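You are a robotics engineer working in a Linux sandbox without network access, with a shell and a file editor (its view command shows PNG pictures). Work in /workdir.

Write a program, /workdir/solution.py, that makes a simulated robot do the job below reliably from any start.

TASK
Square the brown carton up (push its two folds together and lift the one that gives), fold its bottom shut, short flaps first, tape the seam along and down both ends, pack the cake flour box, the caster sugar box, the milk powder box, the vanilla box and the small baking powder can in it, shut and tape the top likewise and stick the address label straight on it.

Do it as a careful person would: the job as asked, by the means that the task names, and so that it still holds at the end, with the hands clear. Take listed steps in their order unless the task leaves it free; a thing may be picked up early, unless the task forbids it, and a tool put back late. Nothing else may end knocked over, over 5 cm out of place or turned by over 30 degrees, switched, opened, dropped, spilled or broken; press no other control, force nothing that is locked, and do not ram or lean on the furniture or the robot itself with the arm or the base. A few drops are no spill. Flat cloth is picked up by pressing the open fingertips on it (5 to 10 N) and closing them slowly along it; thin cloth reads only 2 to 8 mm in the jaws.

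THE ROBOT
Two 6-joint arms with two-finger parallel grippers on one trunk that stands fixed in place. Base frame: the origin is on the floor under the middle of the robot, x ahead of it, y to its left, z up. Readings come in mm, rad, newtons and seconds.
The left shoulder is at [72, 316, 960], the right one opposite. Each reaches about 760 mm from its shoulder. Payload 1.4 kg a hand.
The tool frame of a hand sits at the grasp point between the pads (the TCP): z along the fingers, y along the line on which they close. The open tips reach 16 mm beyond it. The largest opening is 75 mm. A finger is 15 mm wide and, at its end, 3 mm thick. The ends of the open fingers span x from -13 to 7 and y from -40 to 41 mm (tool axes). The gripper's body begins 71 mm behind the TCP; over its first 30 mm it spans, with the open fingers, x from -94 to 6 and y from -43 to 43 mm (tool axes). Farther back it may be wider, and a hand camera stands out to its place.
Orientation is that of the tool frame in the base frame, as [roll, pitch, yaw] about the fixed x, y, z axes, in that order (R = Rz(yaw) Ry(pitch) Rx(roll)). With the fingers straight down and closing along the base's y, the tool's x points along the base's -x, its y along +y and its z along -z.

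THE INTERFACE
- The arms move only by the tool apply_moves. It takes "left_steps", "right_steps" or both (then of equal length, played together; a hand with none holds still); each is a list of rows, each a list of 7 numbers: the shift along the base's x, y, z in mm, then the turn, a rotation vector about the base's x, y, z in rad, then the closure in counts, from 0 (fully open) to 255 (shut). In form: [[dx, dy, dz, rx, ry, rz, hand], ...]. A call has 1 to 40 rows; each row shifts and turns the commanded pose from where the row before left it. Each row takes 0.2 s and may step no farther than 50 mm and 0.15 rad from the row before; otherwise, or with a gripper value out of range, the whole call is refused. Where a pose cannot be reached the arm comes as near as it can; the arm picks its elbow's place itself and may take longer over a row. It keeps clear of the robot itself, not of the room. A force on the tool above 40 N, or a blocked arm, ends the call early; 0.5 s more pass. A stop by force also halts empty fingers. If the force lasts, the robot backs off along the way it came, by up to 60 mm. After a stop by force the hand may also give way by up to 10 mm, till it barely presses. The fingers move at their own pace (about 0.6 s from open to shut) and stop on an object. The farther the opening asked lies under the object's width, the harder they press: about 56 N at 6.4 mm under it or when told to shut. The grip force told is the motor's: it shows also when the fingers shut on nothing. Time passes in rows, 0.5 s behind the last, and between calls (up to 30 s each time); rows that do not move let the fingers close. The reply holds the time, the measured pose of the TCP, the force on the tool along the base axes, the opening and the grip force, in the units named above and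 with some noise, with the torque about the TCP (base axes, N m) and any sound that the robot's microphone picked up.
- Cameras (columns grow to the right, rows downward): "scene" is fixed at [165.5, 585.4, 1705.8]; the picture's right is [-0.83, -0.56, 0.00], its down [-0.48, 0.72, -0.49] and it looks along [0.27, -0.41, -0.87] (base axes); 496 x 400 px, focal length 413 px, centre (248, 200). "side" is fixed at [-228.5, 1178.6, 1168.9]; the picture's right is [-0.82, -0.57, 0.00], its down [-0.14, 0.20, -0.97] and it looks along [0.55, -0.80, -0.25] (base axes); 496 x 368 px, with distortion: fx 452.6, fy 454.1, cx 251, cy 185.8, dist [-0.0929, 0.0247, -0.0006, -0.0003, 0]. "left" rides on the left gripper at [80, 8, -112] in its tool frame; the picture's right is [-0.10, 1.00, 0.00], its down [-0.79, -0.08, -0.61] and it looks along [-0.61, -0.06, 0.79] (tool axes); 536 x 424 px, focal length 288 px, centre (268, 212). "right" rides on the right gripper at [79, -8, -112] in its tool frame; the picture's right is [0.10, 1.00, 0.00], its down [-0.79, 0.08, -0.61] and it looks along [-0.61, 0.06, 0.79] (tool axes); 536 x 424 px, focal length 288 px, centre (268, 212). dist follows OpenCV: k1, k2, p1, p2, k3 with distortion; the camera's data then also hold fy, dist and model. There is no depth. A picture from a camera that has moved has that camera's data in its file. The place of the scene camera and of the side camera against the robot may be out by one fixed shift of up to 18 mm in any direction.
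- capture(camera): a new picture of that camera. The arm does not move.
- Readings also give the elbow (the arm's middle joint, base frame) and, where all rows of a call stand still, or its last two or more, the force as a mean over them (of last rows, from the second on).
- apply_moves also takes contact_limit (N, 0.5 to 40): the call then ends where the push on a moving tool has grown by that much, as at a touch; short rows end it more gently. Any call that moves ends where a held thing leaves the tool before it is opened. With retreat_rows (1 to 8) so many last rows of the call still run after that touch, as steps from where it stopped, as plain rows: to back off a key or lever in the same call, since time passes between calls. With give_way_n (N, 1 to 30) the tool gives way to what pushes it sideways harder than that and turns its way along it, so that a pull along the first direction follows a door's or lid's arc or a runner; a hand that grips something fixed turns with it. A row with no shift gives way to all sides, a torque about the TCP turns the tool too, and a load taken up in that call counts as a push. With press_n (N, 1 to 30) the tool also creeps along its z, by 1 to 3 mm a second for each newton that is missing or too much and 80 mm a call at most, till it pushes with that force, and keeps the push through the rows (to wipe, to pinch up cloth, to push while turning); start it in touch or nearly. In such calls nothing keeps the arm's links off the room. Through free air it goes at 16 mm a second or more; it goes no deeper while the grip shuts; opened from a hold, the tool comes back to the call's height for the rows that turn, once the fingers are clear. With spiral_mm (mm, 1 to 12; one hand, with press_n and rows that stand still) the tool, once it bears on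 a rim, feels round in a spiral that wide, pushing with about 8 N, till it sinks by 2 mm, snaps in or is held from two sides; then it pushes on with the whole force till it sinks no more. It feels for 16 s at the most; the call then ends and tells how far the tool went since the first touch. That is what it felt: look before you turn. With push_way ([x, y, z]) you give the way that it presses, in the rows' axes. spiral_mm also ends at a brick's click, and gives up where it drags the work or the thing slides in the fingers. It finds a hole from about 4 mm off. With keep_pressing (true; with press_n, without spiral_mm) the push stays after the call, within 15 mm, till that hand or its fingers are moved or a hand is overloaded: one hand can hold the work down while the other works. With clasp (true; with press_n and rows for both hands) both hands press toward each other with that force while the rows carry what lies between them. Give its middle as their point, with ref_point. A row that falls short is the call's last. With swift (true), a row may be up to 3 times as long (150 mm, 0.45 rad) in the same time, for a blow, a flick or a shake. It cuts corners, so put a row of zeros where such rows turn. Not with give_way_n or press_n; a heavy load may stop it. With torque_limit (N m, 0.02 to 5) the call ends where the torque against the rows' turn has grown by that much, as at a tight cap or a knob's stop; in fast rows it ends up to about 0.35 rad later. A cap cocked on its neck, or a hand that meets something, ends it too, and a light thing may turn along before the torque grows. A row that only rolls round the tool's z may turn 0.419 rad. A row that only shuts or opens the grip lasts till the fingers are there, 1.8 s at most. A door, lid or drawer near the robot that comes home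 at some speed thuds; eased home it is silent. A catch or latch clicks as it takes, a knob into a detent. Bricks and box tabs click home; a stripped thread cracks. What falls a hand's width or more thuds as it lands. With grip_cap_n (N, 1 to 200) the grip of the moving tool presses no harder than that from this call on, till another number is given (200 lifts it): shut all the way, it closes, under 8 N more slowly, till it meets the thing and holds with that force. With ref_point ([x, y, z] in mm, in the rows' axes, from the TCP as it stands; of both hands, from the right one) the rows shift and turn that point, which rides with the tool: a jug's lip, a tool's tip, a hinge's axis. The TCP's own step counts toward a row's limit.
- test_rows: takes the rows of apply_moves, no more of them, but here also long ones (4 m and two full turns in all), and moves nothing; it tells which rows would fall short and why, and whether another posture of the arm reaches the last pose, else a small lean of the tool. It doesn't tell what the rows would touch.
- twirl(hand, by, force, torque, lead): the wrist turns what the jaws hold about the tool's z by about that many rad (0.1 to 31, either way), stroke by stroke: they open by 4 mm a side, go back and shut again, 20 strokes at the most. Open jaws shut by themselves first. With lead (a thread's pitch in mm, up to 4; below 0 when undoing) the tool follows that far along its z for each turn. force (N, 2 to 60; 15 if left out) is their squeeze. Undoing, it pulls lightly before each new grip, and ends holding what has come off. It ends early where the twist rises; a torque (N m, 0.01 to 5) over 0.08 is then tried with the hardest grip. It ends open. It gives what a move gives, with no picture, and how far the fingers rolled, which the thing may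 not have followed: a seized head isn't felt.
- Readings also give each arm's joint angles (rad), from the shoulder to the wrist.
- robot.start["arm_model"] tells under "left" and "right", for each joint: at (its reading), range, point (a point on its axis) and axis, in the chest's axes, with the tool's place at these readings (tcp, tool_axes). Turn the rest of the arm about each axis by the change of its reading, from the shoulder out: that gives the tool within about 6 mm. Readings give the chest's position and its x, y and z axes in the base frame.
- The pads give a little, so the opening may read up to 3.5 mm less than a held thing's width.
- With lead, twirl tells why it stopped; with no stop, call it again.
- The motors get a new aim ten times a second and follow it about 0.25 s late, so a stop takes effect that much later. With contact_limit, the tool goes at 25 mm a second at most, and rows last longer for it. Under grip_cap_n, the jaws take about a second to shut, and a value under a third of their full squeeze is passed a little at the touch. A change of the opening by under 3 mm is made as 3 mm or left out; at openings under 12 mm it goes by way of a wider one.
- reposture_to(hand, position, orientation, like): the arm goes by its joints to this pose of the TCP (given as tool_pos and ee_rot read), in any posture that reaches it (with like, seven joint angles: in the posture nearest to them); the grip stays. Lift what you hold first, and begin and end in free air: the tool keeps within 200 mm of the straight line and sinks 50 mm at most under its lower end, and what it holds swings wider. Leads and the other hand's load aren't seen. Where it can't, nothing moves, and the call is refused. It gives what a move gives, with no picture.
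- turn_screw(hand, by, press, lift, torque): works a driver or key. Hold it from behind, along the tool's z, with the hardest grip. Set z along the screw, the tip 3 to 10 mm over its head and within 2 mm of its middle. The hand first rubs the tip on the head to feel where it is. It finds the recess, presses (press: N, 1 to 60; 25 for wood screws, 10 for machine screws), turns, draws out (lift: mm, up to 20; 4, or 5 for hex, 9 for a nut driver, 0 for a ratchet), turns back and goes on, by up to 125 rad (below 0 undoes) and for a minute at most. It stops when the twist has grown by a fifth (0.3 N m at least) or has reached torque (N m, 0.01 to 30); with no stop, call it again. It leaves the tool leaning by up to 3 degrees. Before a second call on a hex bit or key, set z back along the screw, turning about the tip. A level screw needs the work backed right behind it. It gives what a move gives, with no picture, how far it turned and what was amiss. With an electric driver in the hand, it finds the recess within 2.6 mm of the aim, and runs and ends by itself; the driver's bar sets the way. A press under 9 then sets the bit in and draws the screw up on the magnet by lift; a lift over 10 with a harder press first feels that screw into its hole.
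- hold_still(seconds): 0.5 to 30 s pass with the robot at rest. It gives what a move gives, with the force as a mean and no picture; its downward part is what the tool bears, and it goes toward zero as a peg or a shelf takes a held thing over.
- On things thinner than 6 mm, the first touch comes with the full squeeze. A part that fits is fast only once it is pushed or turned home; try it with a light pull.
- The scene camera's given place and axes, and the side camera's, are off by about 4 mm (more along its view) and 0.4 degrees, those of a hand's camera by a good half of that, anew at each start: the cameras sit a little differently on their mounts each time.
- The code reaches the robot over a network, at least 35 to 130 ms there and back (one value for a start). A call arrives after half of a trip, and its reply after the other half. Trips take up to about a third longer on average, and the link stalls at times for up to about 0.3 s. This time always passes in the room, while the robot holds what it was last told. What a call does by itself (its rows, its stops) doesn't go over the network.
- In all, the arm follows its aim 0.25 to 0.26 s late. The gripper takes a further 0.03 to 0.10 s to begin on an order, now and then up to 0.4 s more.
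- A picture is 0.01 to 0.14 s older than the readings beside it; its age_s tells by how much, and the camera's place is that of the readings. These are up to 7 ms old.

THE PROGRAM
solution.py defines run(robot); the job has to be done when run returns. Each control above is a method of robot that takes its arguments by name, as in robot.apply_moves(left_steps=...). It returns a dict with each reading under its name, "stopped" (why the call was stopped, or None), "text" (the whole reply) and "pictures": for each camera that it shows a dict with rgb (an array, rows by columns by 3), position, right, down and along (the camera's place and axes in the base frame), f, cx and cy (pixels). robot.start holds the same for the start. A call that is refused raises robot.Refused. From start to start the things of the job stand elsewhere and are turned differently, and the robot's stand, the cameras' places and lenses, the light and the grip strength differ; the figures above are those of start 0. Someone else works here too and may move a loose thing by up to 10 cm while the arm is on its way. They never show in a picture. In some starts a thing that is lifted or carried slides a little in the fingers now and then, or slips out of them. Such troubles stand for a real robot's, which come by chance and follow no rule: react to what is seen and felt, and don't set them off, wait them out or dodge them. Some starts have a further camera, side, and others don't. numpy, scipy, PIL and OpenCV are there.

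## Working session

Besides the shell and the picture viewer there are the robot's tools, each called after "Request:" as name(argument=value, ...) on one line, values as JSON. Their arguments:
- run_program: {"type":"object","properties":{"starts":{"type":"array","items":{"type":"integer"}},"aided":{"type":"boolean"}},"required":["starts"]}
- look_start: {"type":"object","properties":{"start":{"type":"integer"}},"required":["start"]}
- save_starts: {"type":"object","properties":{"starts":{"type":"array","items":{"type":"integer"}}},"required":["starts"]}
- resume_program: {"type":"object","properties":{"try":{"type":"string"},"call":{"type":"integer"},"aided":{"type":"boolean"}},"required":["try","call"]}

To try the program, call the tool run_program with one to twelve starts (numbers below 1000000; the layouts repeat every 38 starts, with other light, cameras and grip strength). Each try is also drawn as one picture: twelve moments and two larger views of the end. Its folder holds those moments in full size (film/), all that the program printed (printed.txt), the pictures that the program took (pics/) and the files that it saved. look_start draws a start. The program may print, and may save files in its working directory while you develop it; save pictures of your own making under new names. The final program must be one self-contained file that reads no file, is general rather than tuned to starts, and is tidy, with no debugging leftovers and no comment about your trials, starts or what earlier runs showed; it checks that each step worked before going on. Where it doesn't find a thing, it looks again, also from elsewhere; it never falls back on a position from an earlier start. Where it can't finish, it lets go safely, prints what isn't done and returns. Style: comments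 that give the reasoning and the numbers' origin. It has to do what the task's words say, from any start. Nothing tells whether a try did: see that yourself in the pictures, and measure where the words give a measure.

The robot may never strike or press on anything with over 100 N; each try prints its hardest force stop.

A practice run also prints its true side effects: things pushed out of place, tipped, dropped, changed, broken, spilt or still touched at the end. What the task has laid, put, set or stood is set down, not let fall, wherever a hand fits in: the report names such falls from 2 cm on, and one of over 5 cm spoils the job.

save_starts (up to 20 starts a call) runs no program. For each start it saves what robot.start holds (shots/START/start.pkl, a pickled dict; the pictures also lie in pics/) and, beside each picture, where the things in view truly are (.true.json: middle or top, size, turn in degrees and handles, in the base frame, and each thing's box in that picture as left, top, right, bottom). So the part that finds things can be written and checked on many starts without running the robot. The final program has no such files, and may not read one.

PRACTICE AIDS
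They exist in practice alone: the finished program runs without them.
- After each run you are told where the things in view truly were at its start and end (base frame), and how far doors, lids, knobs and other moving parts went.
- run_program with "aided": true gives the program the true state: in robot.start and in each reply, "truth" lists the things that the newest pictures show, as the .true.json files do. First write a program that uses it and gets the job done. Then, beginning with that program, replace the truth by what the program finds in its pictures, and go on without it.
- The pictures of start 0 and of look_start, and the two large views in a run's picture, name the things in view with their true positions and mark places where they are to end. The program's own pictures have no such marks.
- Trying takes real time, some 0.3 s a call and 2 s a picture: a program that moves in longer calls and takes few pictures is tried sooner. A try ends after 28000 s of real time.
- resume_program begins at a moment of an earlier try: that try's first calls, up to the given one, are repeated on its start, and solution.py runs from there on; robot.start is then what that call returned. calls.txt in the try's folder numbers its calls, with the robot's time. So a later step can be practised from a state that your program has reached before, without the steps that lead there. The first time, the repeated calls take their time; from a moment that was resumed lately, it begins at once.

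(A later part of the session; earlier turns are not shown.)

```bash
cd /workdir && cat src/f_poses.py src/h_erect.py
```

```text
# ----------------------------------------------------------------------------------------------
# How the hands meet the things. The angles keep the gripper's body and camera off the flaps.
# ----------------------------------------------------------------------------------------------
TIP = vec(-3, 0, 16)       # the middle of the shut fingers' end
TIP_CORNERS = np.array(list(product((-13, 7), (-3, 3), (16.0,))))
TOE = vec(7, 0, 16)        # the end of the fingers' straight side
SOLE = vec(-57, 0, -17)    # the middle of their sloping side, which is 110 mm long


def with_point(p, R, point=TIP):
    """The pose that puts a point of the tool at p."""
    return p - R @ point, R


def touching(p, normal, R):
    """The pose in which the shut fingers' foremost corner meets, at p, a face with this normal."""
    return with_point(p, R, TIP_CORNERS[np.argmin(TIP_CORNERS @ (normal @ R))])


def shifted(pose, by):
    return pose[0] + by, pose[1]


def backed(pose, by):
    return shifted(pose, -by * pose[1][:, 2])


def leaning(hand, along, lean, tilt):
    """Fingers down and closing along a line, their tips leant inward along it and tilted away from the robot."""
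    away = cross(along, Z)
    return rot(along, -tilt) @ rot(away, -SIDE[hand] * lean) @ pointing(0, azimuth(away))


def short_flap_push(carton, hand, angle, tilt, gap=0.0, out=56.0):
    """The fingertip on a short flap, so far out from the crease; the hand rights itself as it goes into the carton."""
    crease, way, normal = carton.flap(hand, angle)
    R = leaning(hand, carton.along, np.interp(angle, (-25, 0, 90, 150, 170), (42, 36, 24, 2, -4)),
                np.interp(angle, (45, 120), (tilt, 10)))
    return with_point(crease + out * way + (CARD + gap) * normal - 20 * carton.away, R, TIP - 3 * SIDE[hand] * Y)


def short_flap_splay(carton, hand, angle, tilt, gap=0.0):
    """The fingertip on a short flap's inner face."""
    crease, way, normal = carton.flap(hand, angle)
    R = leaning(hand, carton.along, np.interp(angle or 0, (-110, 0), (20, 2)), tilt)
    return touching(crease + 56 * way - gap * normal - 15 * (hand == RIGHT) * carton.away, -normal, R)


def flap_pinch(carton, wall, angle, lean, aside, out, bend=0.0):
    """The left jaws round a long flap, aside of its middle and so far out from its crease, leant from its left end."""
    crease, way, normal = carton.flap(wall, angle)
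    inward, along = -way * cosd(bend) - normal * sind(bend), carton.R[:, 0]
    return (crease + out * way + CARD / 2 * normal + aside * along,
            frame(inward * cosd(lean) - along * sind(lean), x=along * cosd(lean) + inward * sind(lean)))


def from_the_end(hand, along, lean):
    """Fingers closing across the seam, leant in from the hand's own end of it."""
    return frame(-Z * cosd(lean) - SIDE[hand] * along * sind(lean), x=SIDE[hand] * along)


def sole_down(p, toe_way, lean):
    """The sloping side laid level at p, the tips toward toe_way: a press 110 mm long."""
    return with_point(p, rot(toe_way, -lean) @ frame(toe_way * sind(37) - Z * cosd(37), x=toe_way), SOLE)


def astride(carton, height, lean):
    """The left fingertips to either side of the seam, 25 mm from its left end."""
    return with_point(carton.top + 85 * carton.along + height * Z, from_the_end(LEFT, carton.along, lean), TOE)


def holding(thing, hold):
    """The tool's pose when it has a thing there; hold is the thing's pose in tool axes."""
    R = thing.R @ hold[1].T
    return thing.p - R @ hold[0], R


def hold_of(thing, pose):
    return pose[1].T @ (thing.p - pose[0]), pose[1].T @ thing.R


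def gun_grasp(gun):
    """The handle taken close behind the roll, where the gun droops least, with the camera toward the roller."""
    return gun.p + gun.R @ vec(-42, HANDLE[1], -6), frame(-gun.R[:, 2], x=gun.R[:, 0])


def gun_pivot_grasp(gun, cant=0, tilt=10):
    """The handle taken the other way round, as the wrist's range allows it where the gun lies."""
    return gun.p + gun.R @ vec(-72, HANDLE[1], 0), gun.R @ rot(X, cant) @ pointing(tilt)


def gun_on(carton, along, height, rake, aside=0.0):
    """The gun with its roller's middle at this place over the seam; with a rake of 0 it points straight down."""
    ahead = -Z * cosd(rake) - carton.along * sind(rake)
    R = np.column_stack([ahead, cross(carton.R[:, 1], ahead), carton.R[:, 1]])
    return GUN.at(carton.top + along * carton.along + height * Z + aside * carton.away - R @ ROLLER, R)


def end_clasp(hand, p, along, gap, tilt):
    """One corner of a fingertip on an end wall, on the line through p. Leant by 34 degrees, the finger still holds."""
    s = SIDE[hand]
    return touching(p + s * (LONG / 2 + CARD + gap) * along, s * along,
                    rot(Z, -s * 12) @ leaning(hand, along, 34 - 12 * sind(tilt), tilt))
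# ----------------------------------------------------------------------------------------------
# From the flat carton to one that stands square with its bottom up.
# ----------------------------------------------------------------------------------------------
# A fold opens only if it is pushed at its hinge, between the two layers. With the hands leant in by
# 35 degrees, the upper corner of the fingertips is there when the lower one is on the table: at the
# left fold with shut jaws, at the right one, which hovers 5 mm, with the jaws 7 mm open.
FOLD_JAWS = {LEFT: 0, RIGHT: 7}
FOLD_TIP = {hand: TOE - s * (3 + FOLD_JAWS[hand] / 2) * Y for hand, s in SIDE.items()}
CREEP = 10    # seconds in which a crease that is held gives all that it will; it then keeps 0.6 of its angle


def fold_push(carton, hand, p, tilt):
    return with_point(p, rot(carton.away, -SIDE[hand] * 35) @ pointing(tilt, azimuth(carton.away)), FOLD_TIP[hand])


def lying(carton, skew):
    """The carton risen to this skew, with its near wall still where it lies on the table."""
    risen = carton.but(skew=skew)
    return risen.at(risen.p + carton.wall(NEAR)[0] - risen.wall(NEAR)[0], risen.R)


def fold(carton, hand, offset):
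    """A point on the left or right fold, so far from its middle away from the robot."""
    return carton.wall(NEAR if hand == LEFT else FAR)[0] + SIDE[hand] * LONG / 2 * carton.along + offset * carton.away


def roof_press(carton, skew, tilt, height):
    """The left fingertip on the wall that is uppermost, 70 mm from the right fold."""
    p = fold(lying(carton, skew), RIGHT, 0) + 70 * carton.along + (CARD + height) * Z
    return with_point(p, leaning(LEFT, carton.along, 18, tilt), TOE + 3 * Y)


def straining(hand, pose, force):
    """The pose that is commanded for the hand to push its fold with this force: the robot keeps that, too, off its body."""
    q = joints_for(hand, *pose)[0]
    return pose_at(hand, q + torques(hand, q, force, FOLD_TIP[hand]) / STIFFNESS)


def opening(carton, offset, *tilts):
    """Over the folds, at them, pushing them, and with the right one raised."""
    stages = [{hand: fold_push(carton, hand, fold(lying(carton, skew), hand, offset) + SIDE[hand] * gap * carton.along
                               + height * Z, tilt)
               for hand, tilt in zip(SIDE, tilts)} for skew, gap, height in ((carton.skew, 6, 0), (carton.skew, 35, 48),
                                                                             (45, 0, 0), (100, 0, 0))]
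    return stages + [{hand: straining(hand, pose, -SIDE[hand] * 12 * carton.along) for hand, pose in stages[0].items()}]


SQUARE = Work(opening, (-25, -10, -38), (33, 21, 44), (33, 21, 44), touches=("table",))
OVERFOLD = Work(lambda carton,
                tilt: [{LEFT: roof_press(carton, skew, tilt, height)} for skew, height in ((95, 40), (138, 0))], (12, 22, 32))


def open_folds(job):
    """Push the folds together, and lead the right one up along its arc."""
    carton, (offset, *tilts) = job.carton, job.choose(SQUARE)
    along, flat = carton.along, carton.skew < 8

    def pose(hand, p):
        return fold_push(carton, hand, p, tilts[hand == RIGHT])

    def tip(hand):
        return job.arm[hand].point(FOLD_TIP[hand])

    def span():
        return np.linalg.norm(tip(LEFT) - tip(RIGHT))

    def go(left, *rights, force=0.0, speed=60):
        for hand, arm in job.arm.items():
            arm.push, arm.touch = -SIDE[hand] * force * unit(left - rights[-1]), FOLD_TIP[hand]
        job.lead_both(*({LEFT: pose(LEFT, left), RIGHT: pose(RIGHT, p)} for p in rights), speed=speed, wait=1)

    left, right = fold(carton, LEFT, offset) + 5 * along, fold(carton, RIGHT, offset) - 7 * along - 1.3 * Z
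    # The fingertips' corners are blunt: in touch with both folds they read 6 mm less than the folds lie apart.
    chord = np.linalg.norm(fold(carton, LEFT, 0) - fold(carton, RIGHT, 0)) - 6
    for hand, arm in job.arm.items():
        arm.grip = jaws(FOLD_JAWS[hand])
    job.approach({LEFT: pose(LEFT, left + 60 * Z), RIGHT: pose(RIGHT, right + 60 * Z)})
    go(left + 18 * Z, right + 18 * Z)
    job.settle(*SIDE, tries=2)
    # Touching the table tells its height better than pictures do. The left hand stays on it as a stop.
    go(left - 4 * Z, right - 4 * Z * flat, speed=40)
    # The right one creeps up to its fold in short steps, and hops where its rubber jams on the table.
    floor, jammed = tip(RIGHT)[2], False
    for _ in range(14):
        here, missing = tip(RIGHT), span() - chord
        ground, high = vec(*here[:2], floor), here[2] > floor + 2.2
        if high:
            way = [ground - 3 * Z + min(missing - 1, 0) * along]
        elif missing > 2.5:
            way = [ground + 5 * Z - along] * jammed + [ground + 2 * jammed * Z + min(missing + 4, 9) * along]
        else:
            break
        job.lead(RIGHT, *(pose(RIGHT, p) for p in way), speed=30, wait=1)
        jammed = bool(not high and (tip(RIGHT) - here) @ along < 2)
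    left, right = tip(LEFT), vec(*tip(RIGHT)[:2], floor)
    for force, sink in ((4, 3), (9, 2)) if flat else ():
        go(left - 3 * Z, right - sink * Z, force=force)
        require(abs(span() - chord) < 8, "the fingers are not on the folds")
    left, right, closed = tip(LEFT), tip(RIGHT), span()
    hinge = right - WIDE * (Z * sind(carton.skew) - along * cosd(carton.skew))
    skew = carton.skew
    # The creases resist with 0.45 N m. Nearly flat, that takes 20 N, for want of leverage; then less and less.
    for goal, force in ((4, 15), (9, 20), (16, 17), (24, 12), (45, 6), (70, 3), (100, 3)):
        if goal > skew:
            angles = np.linspace(skew, goal, 2 + int((goal - skew) / 12))[1:]
            go(left - 2 * Z, *(hinge + WIDE * (Z * sind(angle) - along * cosd(angle)) for angle in angles), force=force)
            skew = goal
            if flat and goal <= 24:
                require(span() > closed - 20, "a finger slipped off its fold")
                require(goal < 24 or span() < closed - 4, "the fold did not give")
    carton = lying(carton, 100)
    job.note(CARTON, carton.at(carton.p + along * ((tip(RIGHT) - fold(carton, RIGHT, 0)) @ along), carton.R))


def square_up(job):
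    """Open the carton, and bend it on to its stop at 135 degrees, from where it springs back to square."""
    for _ in range(3):
        if job.carton.skew < 8 and not job.suits(OPENING_UP, job.carton):
            drag_flat(job, OPENING_UP)
    (tilt,) = job.choose(OVERFOLD)
    open_folds(job)
    carton, left, right = job.carton, job.arm[LEFT], job.arm[RIGHT]
    left.push = 0 * Z
    job.shift(LEFT, 35 * carton.along + 48 * Z)
    job.travel({LEFT: roof_press(carton, 100, tilt, 30)}, wait=1)
    job.settle(LEFT, tries=1)
    left.touch = TOE
    job.lead(LEFT, roof_press(carton, 100, tilt, 0), (*roof_press(carton, 100, tilt, -4), -2.5 * Z), speed=50, wait=1)
    right.push = 0 * Z
    job.lead(RIGHT, shifted(right.aim, -25 * carton.along), shifted(right.aim, 40 * Z - 70 * carton.along))
    job.lead(LEFT, *(roof_press(carton, skew, tilt, -5.5) for skew in np.linspace(105, 138, 6)), speed=60, wait=1)
    job.pause(CREEP + 2)
    job.lead(LEFT, *((*roof_press(carton, skew, tilt, height), 0 * Z) for skew, height in
                     ((130, -4), (122, -3), (115, -3), (108, -2), (101, -1), (95, 0), (95, 40))), speed=70)
    require(is_square(find_lying(job, 92)), "the carton sprang back out of square")


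def is_square(carton):
    return abs(carton.skew - 90) < 9


def find_lying(job, skew):
    return job.locate(CARTON, *(lying(job.carton, guess) for guess in (skew, 2, 20, 40, 60, 78, 92, 108)))


# Carrying the carton by a long flap, as (pitch, share of the way, gap to the table). An edge that dragged
# along the seam would shear the carton, so that part of the way, and the turn, come last.
LANDING = (1, 26), (1, 3), (1, -1)
RAISING = [(0, 0, 0), (11, 0, 0), (22, 0, 0), (38, 0, 3), (55, 0.35, 14), (72, 0.75, 24), *((90, *stage) for stage in LANDING)]
HOISTING = [(0, 0, 0), (0, 0, 10), (0, 0, 26), *((0, *stage) for stage in LANDING)]
SAG = 4    # degrees by which the carton's weight bends the flap that it hangs from


def pinching(states, wall, lean, aside, bends):
    """Stages that lead the carton through (state, flap's bend) pairs, with the way onto its flap before and off it after."""
    def stage(k, off=False):
        # Off the flap, the fingertips clear its edge by 10 to 20 mm. Leant more, the hand needs less reach upward.
        (state, bent), above = states[k], off and states[k][0].stands
        return {LEFT: flap_pinch(state, wall, state.flaps[UP, wall] + bent, 52 if above else lean, aside + 25 * above,
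                                 59 + 45 * off + 11 * above, bends[k]), CARTON: state}

    return [stage(0, True), *map(stage, range(len(states))), stage(-1, True)]


def carrying(carton, goal, wall, lean, aside, bend=0.0):
    """Stages that stand the carton at the goal. If it lies, it is taken by its roof's flap.

    The hand cannot lie level so near the robot: it begins steeper by bend degrees, and the flap bends that much.
    """
    turn, way = azimuth(goal.along) - azimuth(carton.along), goal.p - carton.p
    across, plan, states = way @ carton.away * carton.away, HOISTING if carton.stands else RAISING, []
    for pitch, share, gap in plan:
        R = rot(Z, share ** 3 * turn) @ rot(carton.along, pitch) @ carton.R
        states.append((carton.at(carton.p + share * across + share ** 3 * (way - across), R).resting(gap), -SAG * (gap > 0)))
    return pinching(states, wall, lean, aside, [max(bend - pitch, 0) for pitch, _, _ in plan])


def shearing(carton, wall, lean, aside):
    """Stages that square the standing carton: bent in, the flap presses the opposite edge down while its own wall is moved."""
    square = carton.but(skew=92.0)
    square = square.at(square.p + carton.wall(OPPOSITE[wall])[0] - square.wall(OPPOSITE[wall])[0], square.R)
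    return pinching([(carton, 0), (carton, 10), (square, 10), (square, 0)], wall, lean, aside, [0] * 4)


STANDING_PINCHES = list(product((NEAR, FAR), (34, 20), (-20, 20)))
LYING_PINCHES = [(FAR, lean, aside, bend) for bend in (22, 32, 40) for aside in (-20, -55, 20) for lean in (34, 22, 44)]
PICK_UP = Work(lambda carton, pinch: pinching([(lying(carton, 90), 0)], *pinch[:3], pinch[3:])[:2], LYING_PINCHES)
OPENING_UP = [SQUARE, OVERFOLD, PICK_UP]
SHEAR = Work(lambda carton, pinch: shearing(carton, *pinch), STANDING_PINCHES)


def handle(job, work, state):
    """Pinch a long flap, take the carton through the stages of this work, and let go."""
    stages, arm, lies = work.stages(state, *job.choose(work, state)), job.arm[LEFT], not job.carton.stands
    before, first, *way, landing, last, after = (stage[LEFT] for stage in stages)
    arm.grip, arm.touch = jaws(44), 0 * Z
    job.approach({LEFT: before})
    job.lead(LEFT, first, speed=70, wait=1)
    arm.grip = SHUT
    if lies:
        job.lead(LEFT, *(shifted(first, height * Z) for height in (0, 4, 10, 16)), way.pop(0), way.pop(0), speed=80, wait=1)
    else:
        job.grip({LEFT: SHUT}, wait=5)
    require(1 < arm.width < 6, "the fingers missed the flap")
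    job.note(CARTON, stages[-1][CARTON].resting())
    job.lead(LEFT, *way, speed=100, wait=2)
    job.lead(LEFT, landing, last, speed=30, wait=2)
    job.catch_up([LEFT], Z)
    job.grip({LEFT: jaws(40)}, wait=3)
    job.lead(LEFT, after, wait=1)
    job.locate(CARTON)


def carry(job, works, later):
    """Stand the carton, whether it lies or stands, where these works can be done, and if it can be the later ones too."""
    carton = job.carton
    pinches = [pinch for pinch in (STANDING_PINCHES if carton.stands else LYING_PINCHES)
               if job.ease(carrying(carton, carton, *pinch)[:2]) > 0]
    require(pinches, "the fingers cannot get at a long flap")
    way = Work(lambda goal, pinch: carrying(carton, goal, *pinch), pinches)
    upright = Carton(carton.p, np.column_stack([carton.along, -carton.away, Z])).resting()
    handle(job, way, job.standing_place([*works, way], later, upright))


def flat_press(carton, hand, tilt, out, offset, height):
    """A fingertip on the flat carton, so far out along the seam and offset away from the robot."""
    p = carton.p * [1, 1, 0] + SIDE[hand] * out * carton.along + offset * carton.away + (TABLE + 8 + height) * Z
    return touching(p, Z, leaning(hand, carton.along, min(out / 4.4, 25), tilt))


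def dragging(goal):
    return Work(lambda carton, out, offset, tilt: [{hand: flat_press(state, hand, tilt, out, offset, height) for hand in SIDE}
                                                   for state in (carton, goal) for height in (0, 40)],
                (140, 110, 88), (-15, 25), (20, 32, 44), touches=("table",))


def drag_flat(job, works):
    """Drag the flat carton by two fingertips to where these works can be done."""
    carton = job.carton
    rim = np.array([(x, y, 0, 0.0)
                    for x, y in product(np.linspace(-185, 185, 13), np.linspace(-125, 125, 9)) if abs(x) > 180 or abs(y) > 120])

    def gap(state):
        axes = np.column_stack([state.along, -state.away, Z])
        return job.room.clearance(carried(rim, vec(*state.p[:2], TABLE + 4), axes), but=(CARTON, "table"))

    places, heading = [], azimuth(carton.along)
    for dx, dy, turn in product(range(-75, 76, 15), range(-60, 61, 12), range(-28, 29, 7)):
        state = carton.put(carton.p[0] + dx, carton.p[1] + dy, heading + turn)
        if gap(state) > 4 and gap(carton.put(*(state.p + carton.p)[:2] / 2, heading + turn / 2)) > min(4, gap(carton)) - 2:
            places.append((state, (np.hypot(dx, dy) + 2 * abs(turn)) / 1500 + np.exp((job.table_edge + 100 - state.p[0]) / 8)))
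    goal = job.best_place(works, places)
    require(goal, "there is no place on the table where the carton can be opened")
    if distance(goal.pose, carton.pose) < 1:
        return
    out, offset, tilt = job.choose(dragging(goal))

    def stage(state, height, force):
        # The card slides on the table at 0.3 of the load; the rubber tips hold on it at more.
        drag = 0.3 * force * (state is goal) * (goal.p - carton.p) / (np.linalg.norm(goal.p - carton.p) + 10)
        return {hand: (*flat_press(state, hand, tilt, out, offset, height), drag - force * Z) for hand in SIDE}

    for arm in job.arm.values():
        arm.grip, arm.touch = SHUT, TIP
    job.approach({hand: flat_press(carton, hand, tilt, out, offset, 40) for hand in SIDE})
    job.lead_both(stage(carton, 0, 0), stage(carton, -3, 3), speed=40, wait=1)
    job.lead_both(stage(goal, -3, 3), speed=40, wait=2)
    job.catch_up(SIDE, X + Y)
    job.relax()
    job.lead_both({hand: shifted(arm.aim, 40 * Z) for hand, arm in job.arm.items()}, speed=80)
    job.note(CARTON, goal)
    find_lying(job, carton.skew)
```

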